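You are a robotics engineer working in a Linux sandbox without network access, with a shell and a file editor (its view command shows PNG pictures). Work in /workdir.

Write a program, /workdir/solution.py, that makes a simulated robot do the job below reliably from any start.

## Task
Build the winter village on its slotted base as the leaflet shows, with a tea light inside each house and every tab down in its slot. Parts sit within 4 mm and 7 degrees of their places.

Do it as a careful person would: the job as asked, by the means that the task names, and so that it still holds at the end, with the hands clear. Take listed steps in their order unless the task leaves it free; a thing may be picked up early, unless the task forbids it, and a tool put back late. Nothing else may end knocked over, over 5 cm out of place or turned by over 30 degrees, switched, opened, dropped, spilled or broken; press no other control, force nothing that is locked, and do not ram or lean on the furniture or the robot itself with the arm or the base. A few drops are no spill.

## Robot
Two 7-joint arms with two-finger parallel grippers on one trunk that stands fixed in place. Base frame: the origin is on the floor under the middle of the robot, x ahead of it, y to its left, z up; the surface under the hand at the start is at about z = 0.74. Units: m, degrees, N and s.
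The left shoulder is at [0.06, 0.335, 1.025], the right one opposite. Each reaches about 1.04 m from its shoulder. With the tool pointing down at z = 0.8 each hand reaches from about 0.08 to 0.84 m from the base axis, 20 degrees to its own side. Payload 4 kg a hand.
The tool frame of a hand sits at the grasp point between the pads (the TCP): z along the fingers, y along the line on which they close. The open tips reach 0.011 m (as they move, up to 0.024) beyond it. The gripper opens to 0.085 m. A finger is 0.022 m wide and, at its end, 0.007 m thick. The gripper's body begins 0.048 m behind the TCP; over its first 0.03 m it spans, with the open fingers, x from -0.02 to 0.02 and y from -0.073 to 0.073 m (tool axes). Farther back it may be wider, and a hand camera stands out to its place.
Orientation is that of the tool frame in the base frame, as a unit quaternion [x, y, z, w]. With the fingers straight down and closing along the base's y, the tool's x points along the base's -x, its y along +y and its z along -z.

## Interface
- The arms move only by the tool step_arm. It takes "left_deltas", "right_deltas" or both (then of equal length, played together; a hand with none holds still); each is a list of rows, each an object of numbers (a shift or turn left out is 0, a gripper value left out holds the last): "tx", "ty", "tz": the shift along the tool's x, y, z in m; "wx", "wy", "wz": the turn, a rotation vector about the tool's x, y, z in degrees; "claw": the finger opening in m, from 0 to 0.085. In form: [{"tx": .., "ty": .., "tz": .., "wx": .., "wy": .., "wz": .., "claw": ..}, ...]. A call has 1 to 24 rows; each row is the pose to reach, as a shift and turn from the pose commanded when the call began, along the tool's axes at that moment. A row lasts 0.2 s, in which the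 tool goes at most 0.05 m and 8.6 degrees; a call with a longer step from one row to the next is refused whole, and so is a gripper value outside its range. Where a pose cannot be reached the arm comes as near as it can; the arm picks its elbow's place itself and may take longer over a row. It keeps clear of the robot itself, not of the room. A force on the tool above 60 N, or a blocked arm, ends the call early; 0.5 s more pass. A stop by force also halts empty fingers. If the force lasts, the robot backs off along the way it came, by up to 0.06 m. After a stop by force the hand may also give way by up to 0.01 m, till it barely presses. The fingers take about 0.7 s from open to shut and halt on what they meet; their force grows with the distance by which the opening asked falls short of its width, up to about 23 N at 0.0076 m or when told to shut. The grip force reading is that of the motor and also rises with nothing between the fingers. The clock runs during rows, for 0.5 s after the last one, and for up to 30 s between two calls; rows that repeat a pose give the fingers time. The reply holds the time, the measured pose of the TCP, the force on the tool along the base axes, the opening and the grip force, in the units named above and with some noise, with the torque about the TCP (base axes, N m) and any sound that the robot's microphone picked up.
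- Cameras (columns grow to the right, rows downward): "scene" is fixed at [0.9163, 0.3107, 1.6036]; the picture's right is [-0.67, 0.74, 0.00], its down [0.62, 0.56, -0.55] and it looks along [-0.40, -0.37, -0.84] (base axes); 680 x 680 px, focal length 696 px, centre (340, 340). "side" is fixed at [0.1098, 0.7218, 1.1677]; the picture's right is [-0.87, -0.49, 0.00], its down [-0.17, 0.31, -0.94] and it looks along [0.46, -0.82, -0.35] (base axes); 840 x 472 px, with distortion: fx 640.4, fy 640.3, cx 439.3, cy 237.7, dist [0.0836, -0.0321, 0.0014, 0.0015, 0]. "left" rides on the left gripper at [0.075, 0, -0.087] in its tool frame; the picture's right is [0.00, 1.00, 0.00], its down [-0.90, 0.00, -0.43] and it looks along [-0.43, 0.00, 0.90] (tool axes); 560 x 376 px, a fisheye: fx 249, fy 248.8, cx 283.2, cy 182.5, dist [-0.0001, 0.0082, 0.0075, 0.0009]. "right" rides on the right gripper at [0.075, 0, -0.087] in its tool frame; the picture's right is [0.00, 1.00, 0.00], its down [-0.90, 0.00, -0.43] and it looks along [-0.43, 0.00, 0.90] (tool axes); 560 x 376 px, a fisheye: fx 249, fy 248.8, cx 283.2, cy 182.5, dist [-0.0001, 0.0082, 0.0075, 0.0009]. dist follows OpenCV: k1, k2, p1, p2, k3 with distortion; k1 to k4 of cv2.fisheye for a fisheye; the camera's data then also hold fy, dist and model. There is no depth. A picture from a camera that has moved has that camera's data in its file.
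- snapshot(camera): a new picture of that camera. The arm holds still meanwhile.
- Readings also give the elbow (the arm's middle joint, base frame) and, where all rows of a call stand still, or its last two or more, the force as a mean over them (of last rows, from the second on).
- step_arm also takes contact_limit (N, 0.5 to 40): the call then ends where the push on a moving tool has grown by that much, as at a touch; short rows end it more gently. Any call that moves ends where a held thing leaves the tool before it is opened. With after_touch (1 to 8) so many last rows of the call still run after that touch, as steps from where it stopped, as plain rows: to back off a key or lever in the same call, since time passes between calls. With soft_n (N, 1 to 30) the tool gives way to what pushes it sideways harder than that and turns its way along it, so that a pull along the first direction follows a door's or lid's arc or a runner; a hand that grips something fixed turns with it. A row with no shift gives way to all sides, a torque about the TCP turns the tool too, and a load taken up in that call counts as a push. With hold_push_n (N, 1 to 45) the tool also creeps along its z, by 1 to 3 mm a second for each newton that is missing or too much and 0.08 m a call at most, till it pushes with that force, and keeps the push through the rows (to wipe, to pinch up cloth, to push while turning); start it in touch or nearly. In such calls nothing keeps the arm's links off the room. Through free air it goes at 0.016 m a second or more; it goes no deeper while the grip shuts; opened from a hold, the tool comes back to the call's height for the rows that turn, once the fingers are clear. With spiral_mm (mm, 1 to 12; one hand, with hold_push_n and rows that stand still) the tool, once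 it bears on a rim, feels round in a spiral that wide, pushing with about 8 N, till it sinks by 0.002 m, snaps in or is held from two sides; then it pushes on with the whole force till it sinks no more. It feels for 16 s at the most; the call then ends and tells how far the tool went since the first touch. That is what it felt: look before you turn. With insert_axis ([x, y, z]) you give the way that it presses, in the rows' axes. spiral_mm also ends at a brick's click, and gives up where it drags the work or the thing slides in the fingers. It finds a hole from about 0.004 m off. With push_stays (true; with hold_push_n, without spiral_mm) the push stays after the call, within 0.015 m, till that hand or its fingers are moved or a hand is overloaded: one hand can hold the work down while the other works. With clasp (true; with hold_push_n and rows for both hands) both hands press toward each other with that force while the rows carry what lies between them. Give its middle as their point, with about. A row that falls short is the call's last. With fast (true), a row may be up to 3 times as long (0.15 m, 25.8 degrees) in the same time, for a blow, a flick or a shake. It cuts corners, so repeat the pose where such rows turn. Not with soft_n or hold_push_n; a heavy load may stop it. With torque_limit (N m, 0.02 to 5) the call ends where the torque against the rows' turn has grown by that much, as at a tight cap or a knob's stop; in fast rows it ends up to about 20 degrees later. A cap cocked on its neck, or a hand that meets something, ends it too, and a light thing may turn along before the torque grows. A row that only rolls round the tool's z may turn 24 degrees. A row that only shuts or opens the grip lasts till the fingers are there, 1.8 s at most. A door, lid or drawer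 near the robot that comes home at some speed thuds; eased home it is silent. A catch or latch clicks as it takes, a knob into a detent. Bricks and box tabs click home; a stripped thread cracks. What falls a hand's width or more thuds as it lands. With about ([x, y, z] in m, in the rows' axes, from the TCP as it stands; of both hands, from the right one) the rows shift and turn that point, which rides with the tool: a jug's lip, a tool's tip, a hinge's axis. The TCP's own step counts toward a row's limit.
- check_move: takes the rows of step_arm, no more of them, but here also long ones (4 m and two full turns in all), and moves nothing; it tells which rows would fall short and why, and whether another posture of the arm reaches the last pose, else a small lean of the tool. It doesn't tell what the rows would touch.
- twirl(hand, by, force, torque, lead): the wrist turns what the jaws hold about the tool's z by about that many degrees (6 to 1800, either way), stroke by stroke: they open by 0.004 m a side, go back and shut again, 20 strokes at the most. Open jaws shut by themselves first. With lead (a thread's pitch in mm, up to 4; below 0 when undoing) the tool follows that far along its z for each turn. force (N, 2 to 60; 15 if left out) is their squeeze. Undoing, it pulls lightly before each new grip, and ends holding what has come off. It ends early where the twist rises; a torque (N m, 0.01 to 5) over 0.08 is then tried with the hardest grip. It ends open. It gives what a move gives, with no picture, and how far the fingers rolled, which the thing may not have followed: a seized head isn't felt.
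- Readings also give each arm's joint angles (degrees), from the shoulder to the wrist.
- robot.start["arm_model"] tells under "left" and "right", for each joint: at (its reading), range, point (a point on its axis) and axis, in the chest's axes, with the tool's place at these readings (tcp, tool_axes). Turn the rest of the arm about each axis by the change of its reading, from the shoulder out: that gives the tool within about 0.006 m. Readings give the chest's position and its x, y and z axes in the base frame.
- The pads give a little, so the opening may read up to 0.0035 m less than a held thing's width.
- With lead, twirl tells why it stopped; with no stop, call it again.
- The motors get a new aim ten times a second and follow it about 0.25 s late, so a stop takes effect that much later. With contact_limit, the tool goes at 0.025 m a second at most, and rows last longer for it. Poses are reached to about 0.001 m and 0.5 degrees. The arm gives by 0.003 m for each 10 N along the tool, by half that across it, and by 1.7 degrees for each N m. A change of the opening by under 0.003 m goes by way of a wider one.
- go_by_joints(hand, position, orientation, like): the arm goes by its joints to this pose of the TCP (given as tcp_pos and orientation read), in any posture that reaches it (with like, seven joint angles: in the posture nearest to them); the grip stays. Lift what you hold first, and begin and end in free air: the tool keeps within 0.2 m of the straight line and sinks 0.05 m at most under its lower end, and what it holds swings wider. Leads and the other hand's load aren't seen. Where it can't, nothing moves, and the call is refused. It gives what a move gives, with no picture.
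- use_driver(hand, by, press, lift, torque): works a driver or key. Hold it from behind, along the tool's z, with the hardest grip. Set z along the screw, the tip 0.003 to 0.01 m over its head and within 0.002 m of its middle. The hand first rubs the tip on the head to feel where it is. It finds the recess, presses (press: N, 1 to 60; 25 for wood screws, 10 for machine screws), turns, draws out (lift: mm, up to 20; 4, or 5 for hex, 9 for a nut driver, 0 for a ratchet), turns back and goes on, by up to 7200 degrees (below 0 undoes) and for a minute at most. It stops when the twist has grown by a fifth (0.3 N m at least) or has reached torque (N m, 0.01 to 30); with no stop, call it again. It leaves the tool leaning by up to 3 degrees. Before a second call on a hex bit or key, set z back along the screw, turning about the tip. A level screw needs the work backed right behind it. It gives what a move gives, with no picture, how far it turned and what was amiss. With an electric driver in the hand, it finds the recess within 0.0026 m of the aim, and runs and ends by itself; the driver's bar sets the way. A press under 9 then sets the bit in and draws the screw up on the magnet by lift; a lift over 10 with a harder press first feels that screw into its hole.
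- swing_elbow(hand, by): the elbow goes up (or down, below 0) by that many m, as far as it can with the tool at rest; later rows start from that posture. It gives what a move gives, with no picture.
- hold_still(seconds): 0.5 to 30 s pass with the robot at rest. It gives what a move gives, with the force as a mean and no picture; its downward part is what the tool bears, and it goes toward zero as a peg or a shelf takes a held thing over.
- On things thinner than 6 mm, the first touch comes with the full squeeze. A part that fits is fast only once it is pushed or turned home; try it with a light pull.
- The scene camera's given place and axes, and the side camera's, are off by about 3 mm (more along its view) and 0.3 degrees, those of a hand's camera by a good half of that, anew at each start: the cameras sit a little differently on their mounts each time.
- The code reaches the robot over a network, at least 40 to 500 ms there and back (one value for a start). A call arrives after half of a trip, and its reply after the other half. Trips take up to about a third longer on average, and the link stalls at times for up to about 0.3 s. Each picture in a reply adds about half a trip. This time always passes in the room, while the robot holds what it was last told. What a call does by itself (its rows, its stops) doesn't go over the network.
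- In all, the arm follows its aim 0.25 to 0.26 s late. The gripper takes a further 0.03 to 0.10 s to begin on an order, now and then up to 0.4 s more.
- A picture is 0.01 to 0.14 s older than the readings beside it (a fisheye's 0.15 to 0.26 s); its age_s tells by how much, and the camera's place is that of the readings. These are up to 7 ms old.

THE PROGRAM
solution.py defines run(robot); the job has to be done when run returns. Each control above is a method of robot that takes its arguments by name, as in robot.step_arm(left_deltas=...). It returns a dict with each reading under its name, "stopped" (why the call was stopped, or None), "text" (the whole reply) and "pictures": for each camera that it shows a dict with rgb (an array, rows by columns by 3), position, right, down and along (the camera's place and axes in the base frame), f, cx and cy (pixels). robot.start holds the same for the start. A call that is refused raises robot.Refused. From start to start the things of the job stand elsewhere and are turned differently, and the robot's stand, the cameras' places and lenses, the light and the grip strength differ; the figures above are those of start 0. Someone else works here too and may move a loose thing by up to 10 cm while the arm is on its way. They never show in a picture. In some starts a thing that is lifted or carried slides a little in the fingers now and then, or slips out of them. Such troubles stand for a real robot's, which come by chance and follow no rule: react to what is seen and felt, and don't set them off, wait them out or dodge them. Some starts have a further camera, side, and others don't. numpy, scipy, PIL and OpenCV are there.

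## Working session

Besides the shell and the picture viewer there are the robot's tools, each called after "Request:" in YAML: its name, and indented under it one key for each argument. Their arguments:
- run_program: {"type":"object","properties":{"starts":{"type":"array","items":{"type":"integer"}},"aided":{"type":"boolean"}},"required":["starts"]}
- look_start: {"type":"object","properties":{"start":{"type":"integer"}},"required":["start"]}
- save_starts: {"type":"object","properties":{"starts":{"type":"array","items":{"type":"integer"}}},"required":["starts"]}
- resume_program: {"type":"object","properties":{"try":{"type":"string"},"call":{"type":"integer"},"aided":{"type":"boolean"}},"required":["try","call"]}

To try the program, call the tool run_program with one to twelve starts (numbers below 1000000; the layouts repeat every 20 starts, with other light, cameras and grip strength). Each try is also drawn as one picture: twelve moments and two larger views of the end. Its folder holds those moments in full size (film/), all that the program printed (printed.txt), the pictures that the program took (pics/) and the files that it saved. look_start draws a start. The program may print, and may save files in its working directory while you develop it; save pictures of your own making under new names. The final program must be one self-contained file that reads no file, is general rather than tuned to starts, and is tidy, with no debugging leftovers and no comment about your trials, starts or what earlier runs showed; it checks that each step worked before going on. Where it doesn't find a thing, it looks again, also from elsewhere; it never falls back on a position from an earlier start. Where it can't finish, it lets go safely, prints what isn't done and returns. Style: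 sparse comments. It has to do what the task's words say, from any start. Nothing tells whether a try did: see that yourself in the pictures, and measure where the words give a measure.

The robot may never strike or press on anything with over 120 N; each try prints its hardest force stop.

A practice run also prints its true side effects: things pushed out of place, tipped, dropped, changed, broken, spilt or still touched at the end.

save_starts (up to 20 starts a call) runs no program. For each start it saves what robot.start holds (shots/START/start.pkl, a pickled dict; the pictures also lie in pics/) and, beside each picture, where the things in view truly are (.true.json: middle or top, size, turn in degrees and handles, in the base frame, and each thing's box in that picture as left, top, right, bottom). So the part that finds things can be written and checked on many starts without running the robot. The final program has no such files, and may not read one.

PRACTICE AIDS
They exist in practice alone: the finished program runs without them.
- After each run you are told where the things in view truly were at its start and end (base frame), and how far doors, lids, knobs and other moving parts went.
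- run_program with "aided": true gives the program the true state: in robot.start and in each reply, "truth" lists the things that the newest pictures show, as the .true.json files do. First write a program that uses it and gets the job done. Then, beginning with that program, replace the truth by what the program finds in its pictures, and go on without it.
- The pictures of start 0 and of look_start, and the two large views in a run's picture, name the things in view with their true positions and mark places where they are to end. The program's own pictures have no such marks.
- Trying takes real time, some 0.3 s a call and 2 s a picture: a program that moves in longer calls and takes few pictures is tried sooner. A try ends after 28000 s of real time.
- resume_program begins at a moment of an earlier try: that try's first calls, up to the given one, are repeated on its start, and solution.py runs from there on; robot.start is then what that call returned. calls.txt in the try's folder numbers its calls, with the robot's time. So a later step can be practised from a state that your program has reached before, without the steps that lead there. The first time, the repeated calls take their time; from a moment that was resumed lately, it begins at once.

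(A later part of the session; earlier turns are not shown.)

Request:
run_program:
  starts: [0,2,12,17,18,13]
  aided: true

```text
start 0: the program ran to its end; ended at 3264 s after 1593 calls; force stops 0; side effects: none; picture: runs/014_start0/film.png
truly, at the start (base frame, m): blue gable wall middle [0.661, 0.21, 0.783], turned -90.0 degrees; blue side wall middle [0.601, -0.33, 0.772], turned -90.0 degrees; blue gable wall middle [0.542, -0.23, 0.783], turned -90.0 degrees; blue side wall middle [0.661, 0.31, 0.772], turned -90.0 degrees; blue chimney roof middle [0.452, -0.107, 0.771], turned 146.0 degrees; battery tea light middle [0.357, 0.192, 0.76], turned 62.0 degrees; teal gable wall middle [0.602, -0.23, 0.794], turned -90.0 degrees; teal side wall middle [0.541, 0.21, 0.781], turned -90.0 degrees; teal gable wall middle [0.662, -0.33, 0.794], turned -90.0 degrees; teal side wall middle [0.541, 0.31, 0.781], turned -90.0 degrees; teal chimney roof middle [0.457, 0.076, 0.774], turned 33.0 degrees; battery tea light middle [0.434, -0.023, 0.764], turned 153.0 degrees; tall fir foot middle [0.662, -0.23, 0.788], turned -90.0 degrees; tall fir crown middle [0.6, 0.21, 0.792], turned -90.0 degrees; short fir foot middle [0.601, 0.31, 0.778], turned -90.0 degrees; short fir crown middle [0.54, -0.33, 0.78], turned -90.0 degrees
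truly, at the end (base frame, m): blue gable wall middle [0.631, 0.041, 0.79], turned -90.0 degrees; blue side wall middle [0.608, 0.068, 0.779], turned 179.0 degrees; blue gable wall middle [0.582, 0.042, 0.791], turned 90.0 degrees; blue side wall middle [0.608, 0.015, 0.779], turned 0.0 degrees; blue chimney roof middle [0.607, 0.042, 0.822], turned 89.0 degrees; battery tea light middle [0.608, -0.054, 0.778], turned -17.0 degrees; teal gable wall middle [0.631, -0.055, 0.801], turned -90.0 degrees; teal side wall middle [0.608, -0.081, 0.788], turned 0.0 degrees; teal gable wall middle [0.584, -0.055, 0.801], turned -90.0 degrees; teal side wall middle [0.608, -0.028, 0.788], turned -180.0 degrees; teal chimney roof middle [0.608, -0.055, 0.841], turned -90.0 degrees; battery tea light middle [0.608, 0.041, 0.778], turned 154.0 degrees; tall fir foot middle [0.605, -0.131, 0.795], turned -90.0 degrees; tall fir crown middle [0.605, -0.131, 0.81], turned 180.0 degrees; short fir foot middle [0.598, 0.112, 0.785], turned 90.0 degrees; short fir crown middle [0.598, 0.112, 0.798], turned 0.0 degrees
Setback: the tea light slipped out of the fingers.
Setback: the blue side wall slipped out of the fingers.
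Setback: the teal side wall slipped out of the fingers.
Setback: the blue gable wall slipped out of the fingers.
Setback: the fingers did not close on the blue gable wall.
Setback: the teal gable wall slipped out of the fingers.
Setback: the blue roof slipped out of the fingers.
Setback: the teal roof slipped out of the fingers.
Setback: the short fir foot slipped out of the fingers.
Setback: the tall fir foot slipped out of the fingers.
Setback: the short fir crown slipped out of the fingers.
Setback: the tall fir crown slipped out of the fingers.
Setback: the fingers did not close on the tall fir crown.
Setback: the fence slipped out of the fingers.
Setback: the fingers did not close on the fence.
Setback: the fingers did not close on the fence.
Setback: the fingers did not close on the fence.
Setback: the fingers did not close on the fence.
Setback: the fingers did not close on the fence.
Setback: the fingers did not close on the fence.
Setback: the fingers did not close on the fence.
Setback: the fingers did not close on the fence.
Setback: the fingers did not close on the fence.
Stopping: the fence could not be brought to its place.
Not in place: fence, bear.

start 2: the program ran to its end; ended at 3224 s after 1605 calls; force stops 0; side effects: none; picture: runs/014_start2/film.png
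truly, at the start (base frame, m): blue gable wall middle [0.561, 0.31, 0.783], turned -90.0 degrees; blue side wall middle [0.501, -0.23, 0.772], turned -90.0 degrees; blue gable wall middle [0.441, -0.13, 0.783], turned -90.0 degrees; blue side wall middle [0.561, 0.41, 0.772], turned -90.0 degrees; blue chimney roof middle [0.313, -0.081, 0.771], turned 89.0 degrees; battery tea light middle [0.339, 0.306, 0.764], turned 164.0 degrees; teal gable wall middle [0.502, -0.13, 0.794], turned -90.0 degrees; teal side wall middle [0.441, 0.31, 0.781], turned -90.0 degrees; teal gable wall middle [0.562, -0.23, 0.794], turned -90.0 degrees; teal side wall middle [0.441, 0.41, 0.781], turned -90.0 degrees; teal chimney roof middle [0.353, 0.164, 0.774], turned -37.0 degrees; battery tea light middle [0.614, -0.004, 0.761], turned 160.0 degrees; tall fir foot middle [0.562, -0.13, 0.788], turned -90.0 degrees; tall fir crown middle [0.5, 0.31, 0.792], turned -90.0 degrees; short fir foot middle [0.501, 0.41, 0.778], turned -90.0 degrees; short fir crown middle [0.44, -0.23, 0.78], turned -90.0 degrees
truly, at the end (base frame, m): blue gable wall middle [0.531, 0.142, 0.79], turned -90.0 degrees; blue side wall middle [0.507, 0.168, 0.779], turned 180.0 degrees; blue gable wall middle [0.483, 0.142, 0.79], turned -90.0 degrees; blue side wall middle [0.507, 0.115, 0.779], turned 0.0 degrees; blue chimney roof middle [0.507, 0.142, 0.822], turned 90.0 degrees; battery tea light middle [0.508, 0.045, 0.778], turned 143.0 degrees; teal gable wall middle [0.531, 0.046, 0.801], turned -90.0 degrees; teal side wall middle [0.508, 0.019, 0.788], turned 0.0 degrees; teal gable wall middle [0.484, 0.046, 0.802], turned 90.0 degrees; teal side wall middle [0.508, 0.072, 0.788], turned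 0.0 degrees; teal chimney roof middle [0.509, 0.046, 0.841], turned -90.0 degrees; battery tea light middle [0.507, 0.142, 0.778], turned -149.0 degrees; tall fir foot middle [0.505, -0.03, 0.795], turned -90.0 degrees; tall fir crown middle [0.506, -0.03, 0.81], turned 0.0 degrees; short fir foot middle [0.497, 0.211, 0.785], turned -90.0 degrees; short fir crown middle [0.498, 0.211, 0.798], turned 0.0 degrees
Setback: the teal gable wall slipped out of the fingers.
Setback: the fingers did not close on the teal gable wall.
Setback: the blue roof slipped out of the fingers.
Setback: the blue roof did not go down into its place.
Setback: the teal roof slipped out of the fingers.
Setback: the short fir foot slipped out of the fingers.
Setback: the short fir crown slipped out of the fingers.
Setback: the tall fir crown slipped out of the fingers.
Setback: the bear slipped out of the fingers.
Setback: the fingers did not close on the bear.
Setback: the fingers did not close on the bear.
Setback: the fingers did not close on the bear.
Setback: the fingers did not close on the bear.
Setback: the teal roof is not where it was.
Setback: the teal roof is not where it was.
Setback: the fingers did not close on the teal roof.
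Setback: the fingers met something on the way to the teal roof.
Setback: the teal roof is not where it was.
Setback: the fingers met something on the way to the teal roof.
The village is built.

start 12: the program ran to its end; ended at 479 s after 281 calls; force stops 0; side effects: none; picture: runs/014_start12/film.png
truly, at the start (base frame, m): blue gable wall middle [0.511, 0.26, 0.783], turned -90.0 degrees; blue side wall middle [0.451, -0.28, 0.772], turned -90.0 degrees; blue gable wall middle [0.391, -0.18, 0.783], turned -90.0 degrees; blue side wall middle [0.511, 0.36, 0.772], turned -90.0 degrees; blue chimney roof middle [0.298, -0.278, 0.771], turned 65.0 degrees; battery tea light middle [0.563, -0.091, 0.762], turned -86.0 degrees; teal gable wall middle [0.452, -0.18, 0.794], turned -90.0 degrees; teal side wall middle [0.391, 0.26, 0.781], turned -90.0 degrees; teal gable wall middle [0.512, -0.28, 0.794], turned -90.0 degrees; teal side wall middle [0.391, 0.36, 0.781], turned -90.0 degrees; teal chimney roof middle [0.311, 0.092, 0.774], turned 83.0 degrees; battery tea light middle [0.244, 0.004, 0.764], turned -172.0 degrees; tall fir foot middle [0.512, -0.18, 0.788], turned -90.0 degrees; tall fir crown middle [0.45, 0.26, 0.792], turned -90.0 degrees; short fir foot middle [0.451, 0.36, 0.778], turned -90.0 degrees; short fir crown middle [0.39, -0.28, 0.78], turned -90.0 degrees
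truly, at the end (base frame, m): blue gable wall middle [0.511, 0.26, 0.783], turned -90.0 degrees; blue side wall middle [0.451, -0.28, 0.772], turned -90.0 degrees; blue gable wall middle [0.391, -0.18, 0.783], turned -90.0 degrees; blue side wall middle [0.511, 0.36, 0.772], turned -90.0 degrees; blue chimney roof middle [0.298, -0.278, 0.771], turned 65.0 degrees; battery tea light middle [0.483, 0.008, 0.784], turned -46.0 degrees; teal gable wall middle [0.452, -0.18, 0.794], turned -90.0 degrees; teal side wall middle [0.391, 0.26, 0.781], turned -90.0 degrees; teal gable wall middle [0.512, -0.28, 0.794], turned -90.0 degrees; teal side wall middle [0.391, 0.36, 0.781], turned -90.0 degrees; teal chimney roof middle [0.311, 0.092, 0.774], turned 83.0 degrees; battery tea light middle [0.457, 0.092, 0.778], turned -125.0 degrees; tall fir foot middle [0.512, -0.18, 0.788], turned -90.0 degrees; tall fir crown middle [0.45, 0.26, 0.792], turned -90.0 degrees; short fir foot middle [0.451, 0.36, 0.778], turned -90.0 degrees; short fir crown middle [0.39, -0.28, 0.78], turned -90.0 degrees
Setback: the tea light slipped out of the fingers.
Setback: the tea light slipped out of the fingers.
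Setback: the right arm finds no way to where it is needed.
Setback: the right arm finds no way to where it is needed.
Setback: the right arm finds no way to where it is needed.
Setback: the right arm finds no way to where it is needed.
Setback: the right arm finds no way to where it is needed.
Setback: the right arm finds no way to where it is needed.
Setback: the right arm finds no way to where it is needed.
Setback: the right arm finds no way to where it is needed.
Setback: the right arm finds no way to where it is needed.
Stopping: the tea light could not be brought to its place.
Not in place: tea light, blue side wall, blue side wall, teal side wall, teal side wall, blue gable wall, blue gable wall, teal gable wall, teal gable wall, blue roof, teal roof, short fir foot, tall fir foot, short fir crown, tall fir crown, fence, bear.

start 17: the program ran to its end; ended at 951 s after 482 calls; force stops 0; side effects: gt snowman tipped; gt snowman was pushed out of place; gt tin was pushed out of place; picture: runs/014_start17/film.png
truly, at the start (base frame, m): blue gable wall middle [0.661, 0.26, 0.783], turned -90.0 degrees; blue side wall middle [0.601, -0.28, 0.772], turned -90.0 degrees; blue gable wall middle [0.541, -0.18, 0.783], turned -90.0 degrees; blue side wall middle [0.661, 0.36, 0.772], turned -90.0 degrees; blue chimney roof middle [0.411, -0.21, 0.771], turned 121.0 degrees; battery tea light middle [0.716, -0.112, 0.761], turned -111.0 degrees; teal gable wall middle [0.602, -0.18, 0.794], turned -90.0 degrees; teal side wall middle [0.541, 0.26, 0.781], turned -90.0 degrees; teal gable wall middle [0.662, -0.28, 0.794], turned -90.0 degrees; teal side wall middle [0.541, 0.36, 0.781], turned -90.0 degrees; teal chimney roof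 middle [0.435, 0.18, 0.774], turned -90.0 degrees; battery tea light middle [0.362, 0.206, 0.761], turned -144.0 degrees; tall fir foot middle [0.662, -0.18, 0.788], turned -90.0 degrees; tall fir crown middle [0.6, 0.26, 0.792], turned -90.0 degrees; short fir foot middle [0.601, 0.36, 0.778], turned -90.0 degrees; short fir crown middle [0.54, -0.28, 0.78], turned -90.0 degrees
truly, at the end (base frame, m): blue gable wall middle [0.662, 0.26, 0.783], turned -90.0 degrees; blue side wall middle [0.601, -0.28, 0.772], turned -90.0 degrees; blue gable wall middle [0.542, -0.18, 0.783], turned -90.0 degrees; blue side wall middle [0.661, 0.36, 0.772], turned -90.0 degrees; blue chimney roof middle [0.411, -0.21, 0.771], turned 121.0 degrees; battery tea light middle [0.607, 0.093, 0.778], turned -129.0 degrees; teal gable wall middle [0.602, -0.18, 0.794], turned -90.0 degrees; teal side wall middle [0.541, 0.26, 0.781], turned -90.0 degrees; teal gable wall middle [0.662, -0.28, 0.794], turned -90.0 degrees; teal side wall middle [0.541, 0.36, 0.781], turned -90.0 degrees; teal chimney roof middle [0.435, 0.18, 0.774], turned -90.0 degrees; battery tea light middle [0.607, -0.004, 0.78], turned 163.0 degrees; tall fir foot middle [0.662, -0.18, 0.788], turned -90.0 degrees; tall fir crown middle [0.6, 0.26, 0.792], turned -90.0 degrees; short fir foot middle [0.601, 0.36, 0.778], turned -90.0 degrees; short fir crown middle [0.54, -0.28, 0.78], turned -90.0 degrees
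Setback: the tea light slipped out of the fingers.
Setback: the tea light slipped out of the fingers.
Setback: the fingers did not close on the tea light.
Setback: the fingers did not close on the tea light.
Setback: the fingers did not close on the tea light.
Setback: the fingers did not close on the tea light.
Setback: the tea light had to be put down.
Setback: the fingers met something on the way to the tea light.
Setback: the fingers did not close on the tea light.
Setback: no hand can take the tea light.
Setback: no hand can take the tea light.
Stopping: the tea light could not be brought to its place.
Not in place: tea light, blue side wall, blue side wall, teal side wall, teal side wall, blue gable wall, blue gable wall, teal gable wall, teal gable wall, blue roof, teal roof, short fir foot, tall fir foot, short fir crown, tall fir crown, fence, bear.

start 18: the program ran to its end; ended at 4315 s after 1967 calls; force stops 0; side effects: none; picture: runs/014_start18/film.png
truly, at the start (base frame, m): blue gable wall middle [0.611, 0.36, 0.783], turned -90.0 degrees; blue side wall middle [0.551, -0.18, 0.772], turned -90.0 degrees; blue gable wall middle [0.491, -0.08, 0.783], turned -90.0 degrees; blue side wall middle [0.611, 0.46, 0.772], turned -90.0 degrees; blue chimney roof middle [0.482, -0.281, 0.767], turned -104.0 degrees; battery tea light middle [0.334, 0.074, 0.764], turned -99.0 degrees; teal gable wall middle [0.552, -0.08, 0.794], turned -90.0 degrees; teal side wall middle [0.491, 0.36, 0.781], turned -90.0 degrees; teal gable wall middle [0.612, -0.18, 0.794], turned -90.0 degrees; teal side wall middle [0.491, 0.46, 0.781], turned -90.0 degrees; teal chimney roof middle [0.576, 0.547, 0.77], turned 128.0 degrees; battery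 tea light middle [0.643, 0.162, 0.764], turned -101.0 degrees; tall fir foot middle [0.612, -0.08, 0.788], turned -90.0 degrees; tall fir crown middle [0.55, 0.36, 0.792], turned -90.0 degrees; short fir foot middle [0.551, 0.46, 0.778], turned -90.0 degrees; short fir crown middle [0.49, -0.18, 0.78], turned -90.0 degrees
truly, at the end (base frame, m): blue gable wall middle [0.581, 0.192, 0.79], turned -90.0 degrees; blue side wall middle [0.558, 0.218, 0.779], turned 0.0 degrees; blue gable wall middle [0.535, 0.192, 0.791], turned -90.0 degrees; blue side wall middle [0.558, 0.166, 0.779], turned 180.0 degrees; blue chimney roof middle [0.559, 0.192, 0.822], turned -90.0 degrees; battery tea light middle [0.558, 0.096, 0.778], turned -93.0 degrees; teal gable wall middle [0.581, 0.096, 0.801], turned -90.0 degrees; teal side wall middle [0.558, 0.069, 0.788], turned 0.0 degrees; teal gable wall middle [0.534, 0.096, 0.801], turned -90.0 degrees; teal side wall middle [0.558, 0.122, 0.788], turned 0.0 degrees; teal chimney roof middle [0.558, 0.096, 0.841], turned 90.0 degrees; battery tea light middle [0.558, 0.192, 0.778], turned -109.0 degrees; tall fir foot middle [0.556, 0.02, 0.795], turned 90.0 degrees; tall fir crown middle [0.556, 0.02, 0.81], turned 0.0 degrees; short fir foot middle [0.548, 0.262, 0.785], turned -90.0 degrees; short fir crown middle [0.548, 0.262, 0.798], turned -1.0 degrees
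Setback: the tea light slipped out of the fingers.
Setback: the blue gable wall slipped out of the fingers.
Setback: the blue roof slipped out of the fingers.
Setback: the fingers did not close on the teal roof.
Setback: the tall fir foot slipped out of the fingers.
Setback: the tall fir foot slipped out of the fingers.
Setback: the fingers did not close on the tall fir foot.
Setback: the fingers did not close on the tall fir foot.
Setback: the fingers did not close on the tall fir foot.
Setback: the short fir crown slipped out of the fingers.
Setback: the short fir crown is not seen in the fingers.
Setback: the fingers did not close on the short fir crown.
Setback: the fingers did not close on the short fir crown.
Setback: the short fir crown slipped out of the fingers.
Setback: the short fir crown slipped out of the fingers.
Setback: the fingers did not close on the short fir crown.
Setback: the tall fir crown slipped out of the fingers.
Setback: the fence slipped out of the fingers.
Setback: the fence slipped out of the fingers.
Setback: the fence is not seen in the fingers.
Setback: the bear slipped out of the fingers.
Setback: the fingers did not close on the bear.
Setback: the fingers met something on the way to the bear.
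Setback: the fingers did not close on the bear.
Setback: the bear is not where it was.
Setback: the bear is not where it was.
Setback: the bear is not where it was.
Setback: the bear is not where it was.
Setback: the bear is not where it was.
Setback: the bear is not where it was.
Stopping: the bear could not be brought to its place.
Not in place: bear.

start 13: the program ran to its end; ended at 599 s after 318 calls; force stops 0; side effects: none; picture: runs/014_start13/film.png
truly, at the start (base frame, m): blue gable wall middle [0.561, 0.31, 0.783], turned -90.0 degrees; blue side wall middle [0.501, -0.23, 0.772], turned -90.0 degrees; blue gable wall middle [0.442, -0.13, 0.783], turned -90.0 degrees; blue side wall middle [0.561, 0.41, 0.772], turned -90.0 degrees; blue chimney roof middle [0.312, -0.089, 0.771], turned -116.0 degrees; battery tea light middle [0.289, 0.108, 0.764], turned -90.0 degrees; teal gable wall middle [0.502, -0.13, 0.794], turned -90.0 degrees; teal side wall middle [0.441, 0.31, 0.781], turned -90.0 degrees; teal gable wall middle [0.562, -0.23, 0.794], turned -90.0 degrees; teal side wall middle [0.441, 0.41, 0.781], turned -90.0 degrees; teal chimney roof middle [0.621, 0.395, 0.77], turned 28.0 degrees; battery tea light middle [0.264, 0.012, 0.761], turned -119.0 degrees; tall fir foot middle [0.562, -0.13, 0.788], turned -90.0 degrees; tall fir crown middle [0.5, 0.31, 0.792], turned -90.0 degrees; short fir foot middle [0.501, 0.41, 0.778], turned -90.0 degrees; short fir crown middle [0.44, -0.23, 0.78], turned -90.0 degrees
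truly, at the end (base frame, m): blue gable wall middle [0.562, 0.31, 0.783], turned -90.0 degrees; blue side wall middle [0.501, -0.23, 0.772], turned -90.0 degrees; blue gable wall middle [0.442, -0.13, 0.783], turned -90.0 degrees; blue side wall middle [0.561, 0.41, 0.772], turned -90.0 degrees; blue chimney roof middle [0.312, -0.089, 0.771], turned -116.0 degrees; battery tea light middle [0.479, 0.136, 0.782], turned -78.0 degrees; teal gable wall middle [0.503, -0.13, 0.794], turned -90.0 degrees; teal side wall middle [0.442, 0.31, 0.781], turned -90.0 degrees; teal gable wall middle [0.563, -0.23, 0.794], turned -90.0 degrees; teal side wall middle [0.442, 0.41, 0.781], turned -90.0 degrees; teal chimney roof middle [0.621, 0.395, 0.77], turned 28.0 degrees; battery tea light middle [0.325, 0.168, 0.764], turned 103.0 degrees; tall fir foot middle [0.562, -0.13, 0.788], turned -90.0 degrees; tall fir crown middle [0.5, 0.31, 0.792], turned -90.0 degrees; short fir foot middle [0.501, 0.41, 0.778], turned -90.0 degrees; short fir crown middle [0.44, -0.23, 0.78], turned -90.0 degrees
Setback: the tea light slipped out of the fingers.
Setback: the tea light met something over its place.
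Setback: the tea light met something over its place.
Setback: the tea light met something over its place.
Setback: the tea light met something over its place.
Setback: the tea light met something over its place.
Setback: the tea light met something over its place.
Setback: the tea light met something over its place.
Setback: the tea light slipped out of the fingers.
Setback: the tea light met something over its place.
Stopping: the tea light could not be brought to its place.
Not in place: tea light, tea light, blue side wall, blue side wall, teal side wall, teal side wall, blue gable wall, blue gable wall, teal gable wall, teal gable wall, blue roof, teal roof, short fir foot, tall fir foot, short fir crown, tall fir crown, fence, bear.
```

```bash
cd /workdir && ls && wc -l src/*.py
```

```text
bak1
build.sh
cal.pkl
camlib.py
clean.py
dbg.py
dev.sh
e1.py
ed.py
lg
mot.py
pal2.pkl
pics
runs
shots
show.py
showparts.py
showroof.py
solution.py
src
start0
t1.py
t2.py
t3.py
t_base.py
t_cal.py
t_col.py
t_pal.py
t_pal2.py
t_plan.py
tr.py
v
  405 src/a_geom.py
  254 src/b_vision.py
  261 src/c_arm.py
  317 src/d_bench.py
  283 src/e_job.py
    1 src/x_drop.py
    1 src/x_run.py
   27 src/x_test.py
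  100 src/z_debug.py
 1649 total
```

```bash
cd /workdir && cat src/a_geom.py
```

```text
"""Builds the winter village on its slotted base, in the order of the leaflet."""
from contextlib import contextmanager, suppress
from functools import lru_cache
from itertools import islice, product

import cv2
import numpy as np
from scipy.optimize import linear_sum_assignment
from scipy.spatial.transform import Rotation

MM = 0.001
UP = np.array([0.0, 0.0, 1.0])
TABLE_TOP = 0.74
RANDOM = np.random.default_rng(0)


class Trouble(Exception):
    """A step did not work out."""


# ---------------------------------------------------------------- poses and shapes

def shift(x=0.0, y=0.0, z=0.0):
    pose = np.eye(4)
    pose[:3, 3] = x, y, z
    return pose


def turn(x=0.0, y=0.0, z=0.0):
    pose = np.eye(4)
    pose[:3, :3] = Rotation.from_rotvec([x, y, z], degrees=True).as_matrix()
    return pose


def twist(steps):
    """Poses from rows of three shifts (mm) and a rotation vector (degrees)."""
    steps = np.array(steps, float)
    poses = np.tile(np.eye(4), steps.shape[:-1] + (1, 1))
    poses[..., :3, :3] = Rotation.from_rotvec(steps[..., 3:], degrees=True).as_matrix()
    poses[..., :3, 3] = steps[..., :3] * MM
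    return poses


def placed_at(pose, position):
    pose = pose.copy()
    pose[:3, 3] = position
    return pose


def inverse(pose):
    return np.linalg.inv(pose)


def apply(pose, points):
    return np.asarray(points) @ pose[:3, :3].T + pose[:3, 3]


def length(vectors):
    return np.linalg.norm(vectors, axis=-1)


def unit(vectors):
    return vectors / (length(vectors)[..., None] + 1e-12)


def rotvec(pose):
    return Rotation.from_matrix(pose[:3, :3]).as_rotvec(degrees=True)


def angle_between(a, b):
    return np.degrees(np.arccos(np.clip(np.dot(a, b), -1, 1)))


def rectangle(width, height, x=0.0, y=0.0):
    return np.array([(-1, -1), (1, -1), (1, 1), (-1, 1)]) * (width / 2, height / 2) + (x, y)


def circle(radius, x=0.0, y=0.0, corners=32):
    angles = np.arange(corners) * 2 * np.pi / corners
    return radius * np.c_[np.cos(angles), np.sin(angles)] + (x, y)


def mirrored(half):
    return np.array(half + [(-x, y) for x, y in half[::-1] if x], float)


def outline_distance(outline, points):
    """Distance of plane points from a polygon, negative inside."""
    sides = np.roll(outline, -1, 0) - outline
    dx, dy = (points[:, None, k] - outline[:, k] for k in (0, 1))
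    along = np.clip((dx * sides[:, 0] + dy * sides[:, 1]) / (sides ** 2).sum(1), 0, 1)
    distance = np.hypot(dx - along * sides[:, 0], dy - along * sides[:, 1]).min(1)
    spans = (dy < 0) != (dy < sides[:, 1])
    left = (sides[:, 0] * dy > sides[:, 1] * dx) == (sides[:, 1] > 0)
    return np.where((spans & left).sum(1) % 2, -distance, distance)


def along_outline(outline, spacing):
    """Points on an anticlockwise polygon, with their outward normals."""
    points, normals = [], []
    for a, b in zip(outline, np.roll(outline, -1, 0)):
        count = max(1, round(length(b - a) / spacing))
        points += [a + (b - a) * (k + 0.5) / count for k in range(count)]
        normals += [unit((b - a)[::-1] * (1, -1))] * count
    return np.array(points), np.array(normals)


def within_outline(outline, spacing, margin):
    low, high = outline.min(0), outline.max(0)
    counts = np.maximum(1, np.round((high - low) / spacing)).astype(int)
    grid = low + (np.array(list(np.ndindex(*counts))) + 0.5) * (high - low) / counts
    return grid[outline_distance(outline, grid) < -margin]


def lifted(points, height):
    return np.c_[points, np.full(len(points), height)]


class Shape:
    """A union of prisms, given in mm, with samples of the edges and faces a camera can see."""

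    def __init__(self, spacing=2.5):
        self.spacing = spacing
        self.prisms = []
        self.skin = self.rims = np.zeros((0, 3))
        # An edge sample: point, way into its face, that face's normal, the next face's normal.
        self.edges, self.edge_colours = np.zeros((0, 4, 3)), np.zeros(0, int)
        self.faces, self.face_colours = np.zeros((0, 2, 3)), np.zeros(0, int)

    def solid(self, outline, low, high, frame=np.eye(4)):
        self.prisms.append((inverse(frame), outline * MM, np.r_[outline.min(0), low] * MM,
                            np.r_[outline.max(0), high] * MM))
        rim = np.vstack([outline, along_outline(outline, 2 * self.spacing)[0]])
        cap = within_outline(outline, 2 * self.spacing, 0)
        levels = np.linspace(low, high, int((high - low) / (2 * self.spacing)) + 2)
        points = [lifted(rim, z) for z in levels] + [lifted(cap, low), lifted(cap, high)]
        self.skin = np.vstack([self.skin, apply(frame, np.vstack(points) * MM)])
        rim = np.vstack([outline, along_outline(outline, self.spacing / 2)[0]])
        self.rims = np.vstack([self.rims] + [apply(frame, lifted(rim, z) * MM) for z in levels])
        return self

    def add_edges(self, frame, colour, points, *directions):
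        turned = [np.broadcast_to(d, points.shape) @ frame[:3, :3].T for d in directions]
        self.edges = np.vstack([self.edges, np.stack([apply(frame, points * MM), *turned], 1)])
        self.edge_colours = np.r_[self.edge_colours, np.full(len(points), colour)]

    def add_faces(self, frame, colour, points, normal):
        normals = np.broadcast_to(normal, points.shape) @ frame[:3, :3].T
        self.faces = np.vstack([self.faces, np.stack([apply(frame, points * MM), normals], 1)])
        self.face_colours = np.r_[self.face_colours, np.full(len(points), colour)]

    def paint(self, outline, height, side, colour, frame=np.eye(4), marks=(), contrast=True):
        """A flat face with printed or cut marks; without contrast only its silhouette shows."""
        normal = side * UP
        points, out = along_outline(outline, self.spacing)
        out = lifted(out, 0)
        self.add_edges(frame, colour, lifted(points, height), -out, normal, -normal if contrast else out)
        inner = within_outline(outline, 1.8 * self.spacing, 1)
        for mark, mark_colour in marks:
            points, out = along_outline(mark, min(self.spacing, 2.5))
            self.add_edges(frame, colour, lifted(points, height), lifted(out, 0), normal, -normal)
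            inner = inner[outline_distance(mark, inner) > 1]
            if mark_colour is not None:
                self.add_faces(frame, mark_colour, lifted(within_outline(mark, 4.5, 1.9), height), normal)
        self.add_faces(frame, colour, lifted(inner, height), normal)
        return self

    def dyed(self, outline, low, high, colour, frame=np.eye(4), contrast=False):
        """A prism of one colour all over."""
        self.solid(outline, low, high, frame)
        points, out = along_outline(outline, self.spacing)
        for height, side in ((low, -1), (high, 1)):
            self.paint(outline, height, side, colour, frame, contrast=contrast)
            self.add_edges(frame, colour, lifted(points, height), -side * UP, lifted(out, 0), side * UP)
        for z in np.arange(low + 3, high - 1, 2 * self.spacing):
            self.add_faces(frame, colour, lifted(points[::2], z), lifted(out[::2], 0))
        sides = lifted(unit(np.roll(outline, -1, 0) - outline), 0)
        out = np.cross(sides, UP)
        for z in np.arange(low + 3, high - 1, self.spacing):
            self.add_edges(frame, colour, lifted(outline, z), sides, out, np.roll(out, 1, 0))
            self.add_edges(frame, colour, lifted(outline, z), -np.roll(sides, 1, 0), np.roll(out, 1, 0), out)
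        return self

    def distance(self, points, limit):
        """Signed distance of points from the shape, capped at limit."""
        result = np.full(len(points), limit)
        for frame, outline, low, high in self.prisms:
            local = apply(frame, points)
            beyond = np.maximum(low - local, local - high)
            near = beyond.max(1) < limit
            if near.any():
                gaps = np.c_[outline_distance(outline, local[near]), beyond[near, 2]]
                distance = length(np.maximum(gaps, 0)) + np.minimum(gaps.max(1), 0)
                result[near] = np.minimum(result[near], distance)
        return result

    def hides(self, eye, points):
        hidden = np.zeros(len(points), bool)
        for frame, outline, low, high in self.prisms:
            start = apply(frame, eye)
            rays = apply(frame, points) - start + 1e-12
            a, b = (low - start) / rays, (high - start) / rays
            enter, leave = np.maximum(np.minimum(a, b).max(1), 0), np.minimum(np.maximum(a, b).min(1), 0.992)
            through = np.flatnonzero((enter < leave) & ~hidden)
            if len(through):
                steps = np.linspace(enter[through], leave[through], 9, axis=1)
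                samples = start + rays[through, None] * steps[..., None]
                hidden[through] = (outline_distance(outline, samples.reshape(-1, 3)) < 0).reshape(-1, 9).any(1)
        return hidden


class Body:
    def __init__(self, shape, pose=None):
        self.shape, self.pose = shape, pose

    @property
    def skin(self):
        return apply(self.pose, self.shape.skin)

    def distance(self, points, limit):
        return self.shape.distance(apply(inverse(self.pose), points), limit).min()

    def clear_of(self, others, margin):
        skin = self.skin
        low, high = skin.min(0) - 0.01 - margin, skin.max(0) + 0.01 + margin
        for other in others:
            theirs = other.skin
            if (theirs.min(0) < high).all() and (theirs.max(0) > low).all():
                if self.distance(theirs, margin) < margin or other.distance(skin, margin) < margin:
                    return False
        return True


def in_sight(eye, points, bodies):
    seen = np.ones(len(points), bool)
    for body in bodies:
        back = inverse(body.pose)
        seen[seen] = ~body.shape.hides(apply(back, eye), apply(back, points[seen]))
    return seen


# ---------------------------------------------------------------- the kit

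WHITE, TEAL, BLUE, GREEN, SAGE, BROWN, WOOD, SLATE, DARK = range(9)
STANDING = turn(x=90)
TAB = 11
BASE_HEIGHT, MAT_HEIGHT, WELL_DEPTH = 18, 8, 4
HOUSES = {"blue": dict(colour=BLUE, at=(22, 52), wall=38, rise=22),
          "teal": dict(colour=TEAL, at=(22, -44), wall=56, rise=26)}
FIRS = {"short": dict(colour=SAGE, at=(12, 122), half=22, height=64),
        "tall": dict(colour=GREEN, at=(20, -120), half=27, height=88)}
FENCE_AT, BEAR_AT = (-46, -62), (-46, 40)
RACKS = [(x, y) for x in (-105, -45, 15, 75) for y in (-320, -220, 220, 320) if (x, abs(y)) != (-105, 320)]


class Kind:
    """A sort of part. Its frame is under its middle; z is up, and y is through a card or along a ridge."""

    def __init__(self, name, form, shape, colour, outline=None):
        self.name, self.form, self.shape, self.colour, self.outline = name, form, shape, colour, outline
        self.height = shape.skin[:, 2].max()
        self.middle = np.array([0, 0, self.height / 2])
        # How far it sinks into its place, the turn after which it is the same, and whether a roof covers it.
        self.entry, self.period, self.enclosed = TAB * MM, 180, False


def card(name, colour, half, marks=()):
    outline, shape = mirrored(half), Shape()
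    if colour == WHITE:
        shape.dyed(outline, -1.5, 1.5, colour, STANDING)
        for mark, mark_colour in marks:
            shape.face_colours[outline_distance(mark, shape.faces[:, 0, ::2] / MM) < 0] = mark_colour
    else:
        shape.solid(outline, -1.5, 1.5, STANDING)
        for side in (-1, 1):
            shape.paint(outline, 1.5 * side, side, colour, STANDING, marks)
    return Kind(name, "card", shape, colour, outline)


def tab(width):
    return [(width / 2 - 2, 0), (width / 2, 2), (width / 2, TAB)]


def roof(name, colour, rise):
    slope = np.arctan2(rise, 28)
    under = 33.5 * np.tan(slope)
    ridge = under + 2.5 / np.cos(slope)
    profile = mirrored([(0, under), (33.5, 0), (33.5 + 2.5 * np.sin(slope), 2.5 * np.cos(slope)), (0, ridge)])
    shape = Shape(3).dyed(profile, -29, 29, WHITE, STANDING)
    shape.solid(rectangle(12, 8, 0, under - 7.5), -19, 19, STANDING)
    shape.spacing = 1.6
    shape.dyed(rectangle(14, 14), ridge - 2, ridge + 17, colour)
    kind = Kind(name, "roof", shape, WHITE)
    kind.under, kind.entry = under, 14 * MM
    return kind


def on_base(x, y, z, yaw):
    return shift(x * MM, y * MM, z * MM) @ turn(z=yaw)


def leaflet_steps():
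    """The kind of part and its place on the base, for each move of the leaflet in turn."""
    shape = Shape().dyed(circle(18), 0, 17, WHITE, contrast=True).solid(circle(3.2, corners=8), 17, 32)
    flame = lifted(circle(1, corners=8), 0)
    for z in (21, 24, 27):
        shape.add_faces(np.eye(4), WOOD, flame * 3.3 + z * UP, flame)
    light = Kind("tea light", "light", shape, WHITE)
    light.middle, light.entry, light.period = 9 * MM * UP, WELL_DEPTH * MM, 60
    lights, sides, gables, roofs, feet, crowns = [], [], [], [], [], []
    for name, house in HOUSES.items():
        (x, y), colour, eave = house["at"], house["colour"], TAB + house["wall"]
        floors = np.arange(28.5, eave - 10, 23)
        side = card(f"{name} side wall", colour, tab(24) + [(21.5, TAB), (21.5, eave - 1)],
                    [(rectangle(12, 14, u, z), WOOD) for u in (-10, 10) for z in floors])
        gable = card(f"{name} gable wall", colour, tab(34) + [(28, TAB), (28, eave), (0, eave + house["rise"])],
                     [(rectangle(10, 14, u, z), WOOD) for u in (-17, 17) for z in floors]
                     + [(mirrored([(7, 12), (7, 34.5), (0, 38.5)]), None), (circle(5, 0, eave + 6.5, 12), WOOD)])
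        top = roof(f"{name} roof", colour, house["rise"])
        light.enclosed = side.enclosed = gable.enclosed = True
        lights.append((light, on_base(x, y, -WELL_DEPTH, 0)))
        sides += [(side, on_base(x, y + d, -TAB, 0)) for d in (-26.5, 26.5)]
        gables += [(gable, on_base(x + d, y, -TAB, 90)) for d in (23.5, -23.5)]
        roofs.append((top, on_base(x, y, house["wall"] + house["rise"] - top.under, 90)))
    for name, fir in FIRS.items():
        tiers = [(u * fir["half"], z * fir["height"]) for u, z in
                 ((1, 0), (0.62, 0.3), (0.86, 0.3), (0.42, 0.56), (0.66, 0.56), (0.25, 0.78), (0.42, 0.78), (0, 1))]
        joint, top = 0.4 * fir["height"], tiers[5][1]
        foot = tiers[:6] + [(3.4, top), (1.7, top - 4), (1.7, joint)]
        crown = card(f"{name} fir crown", fir["colour"], [(1.7, joint), (1.7, 4), (3.4, 0)] + tiers)
        feet.append((card(f"{name} fir foot", fir["colour"], tab(28) + [(u, z + TAB) for u, z in foot]),
                     on_base(*fir["at"], -TAB, 90)))
        crown.entry = top * MM
        crowns.append((crown, on_base(*fir["at"], 0, 0)))
    pickets = [(u + du, z) for u in (22, 11) for du, z in ((4, 33), (0, 38), (-4, 33), (-4, 29.5), (-7, 29.5))]
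    fence = card("fence", BROWN, tab(40) + [(26, TAB)] + pickets + [(4, 33), (0, 38)])
    bear = card("bear", WHITE, tab(20) + [(17.5, TAB), (18, 22), (14.5, 32), (13, 37), (11, 39), (13.3, 44),
                                          (12, 52), (13.5, 55), (10, 59), (6, 55)], [(rectangle(30, 5, 0, 34.5), BLUE)])
    figures = [(fence, on_base(*FENCE_AT, -TAB, 90)), (bear, on_base(*BEAR_AT, -TAB, 90))]
    return lights + sides + gables + roofs + feet + crowns + figures


def base_shape():
    cuts = [rectangle(3.4, 40.6, *FENCE_AT), rectangle(3.4, 20.6, *BEAR_AT)]
    cuts += [rectangle(3.4, 28.6, *fir["at"]) for fir in FIRS.values()]
    for x, y in (house["at"] for house in HOUSES.values()):
        cuts.append(circle(18.8, x, y))
        for side in (-1, 1):
            cuts += [rectangle(3.4, 34.6, x + 23.5 * side, y), rectangle(24.6, 3.4, x, y + 26.5 * side)]
    outline = rectangle(140, 300)
    return Shape(6).solid(outline, -BASE_HEIGHT, 0).paint(outline, 0, 1, WHITE, marks=[(c, None) for c in cuts])


def mat_shape():
    """The mat with its racks and the base's corner stops, in the frame of a centred base."""
    outline, top = rectangle(330, 760, -50), -BASE_HEIGHT
    shape = Shape(12).solid(outline, top - MAT_HEIGHT, top).paint(outline, top, 1, SLATE)
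    shape.spacing = 6
    for x, y in RACKS:
        shape.dyed(rectangle(15.4, 66, x, y), top, top + 9, WOOD)
    for sx, sy in product((-1, 1), repeat=2):
        shape.solid(rectangle(12, 30, 77 * sx, 148 * sy), top, top + 8)
        shape.solid(rectangle(30, 12, 68 * sx, 157 * sy), top, top + 8)
    return shape


def table_shape():
    top = -BASE_HEIGHT - MAT_HEIGHT
    return Shape(200).solid(rectangle(900, 1800, 100), top - 30, top)


def leaflet_shape():
    """The leaflet on its stand, with its frame in the middle of its foot."""
    shape = Shape(12).solid(np.array([(-5, 0), (200, 0), (158, 270)], float), -215, 215, STANDING)
    shape.paint(rectangle(150, 410, 75), 0, 1, WHITE, turn(y=-59))
    shape.add_faces(np.eye(4), WOOD, lifted(within_outline(rectangle(30, 440, -20), 12, 0), 0), UP)
    return shape


# ---------------------------------------------------------------- the gripper

CAMERA = shift(0.075, 0, -0.087) @ turn(y=-25.5) @ turn(z=90)


def tip_reach(opening):
    """How far the finger tips stand beyond the TCP."""
    return np.sqrt(0.0575 ** 2 - (opening / 2 - 0.0057) ** 2) - 0.033


@lru_cache(maxsize=None)
def gripper_shape(opening_mm):
    tip, gap, wide = tip_reach(opening_mm * MM) / MM, opening_mm / 2, opening_mm / 85
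    finger = np.array([(0, 0), (0, -38), (15, -38), (15, -9), (7.2, -5), (7.2, 0)]) + (gap, tip)
    knuckle = np.array([(0, -38), (0, -52), (33, -56), (31, -46), (15, -36)]) + (gap, tip)
    links = np.array([(gap, tip - 52), (5, -80), (66 + 6 * wide, -78 - 14 * wide),
                      (64 + 8 * wide, -60 - 22 * wide), (gap + 33, tip - 52)])
    shape = Shape(2)
    for yaw in (-90, 90):
        frame = turn(z=yaw) @ STANDING
        for outline, half, shape.spacing in ((finger, 11, 2), (knuckle, 14, 3), (links, 19.5, 4)):
            shape.solid(outline, -half, half, frame)
    shape.solid(rectangle(40, 76), -78, -62)
    shape.spacing = 7
    shape.solid(circle(46, corners=16), -310, -78)
    return shape.solid(rectangle(60, 40, 72), -125, -84).solid(rectangle(50, 96, 62), -190, -145)
```

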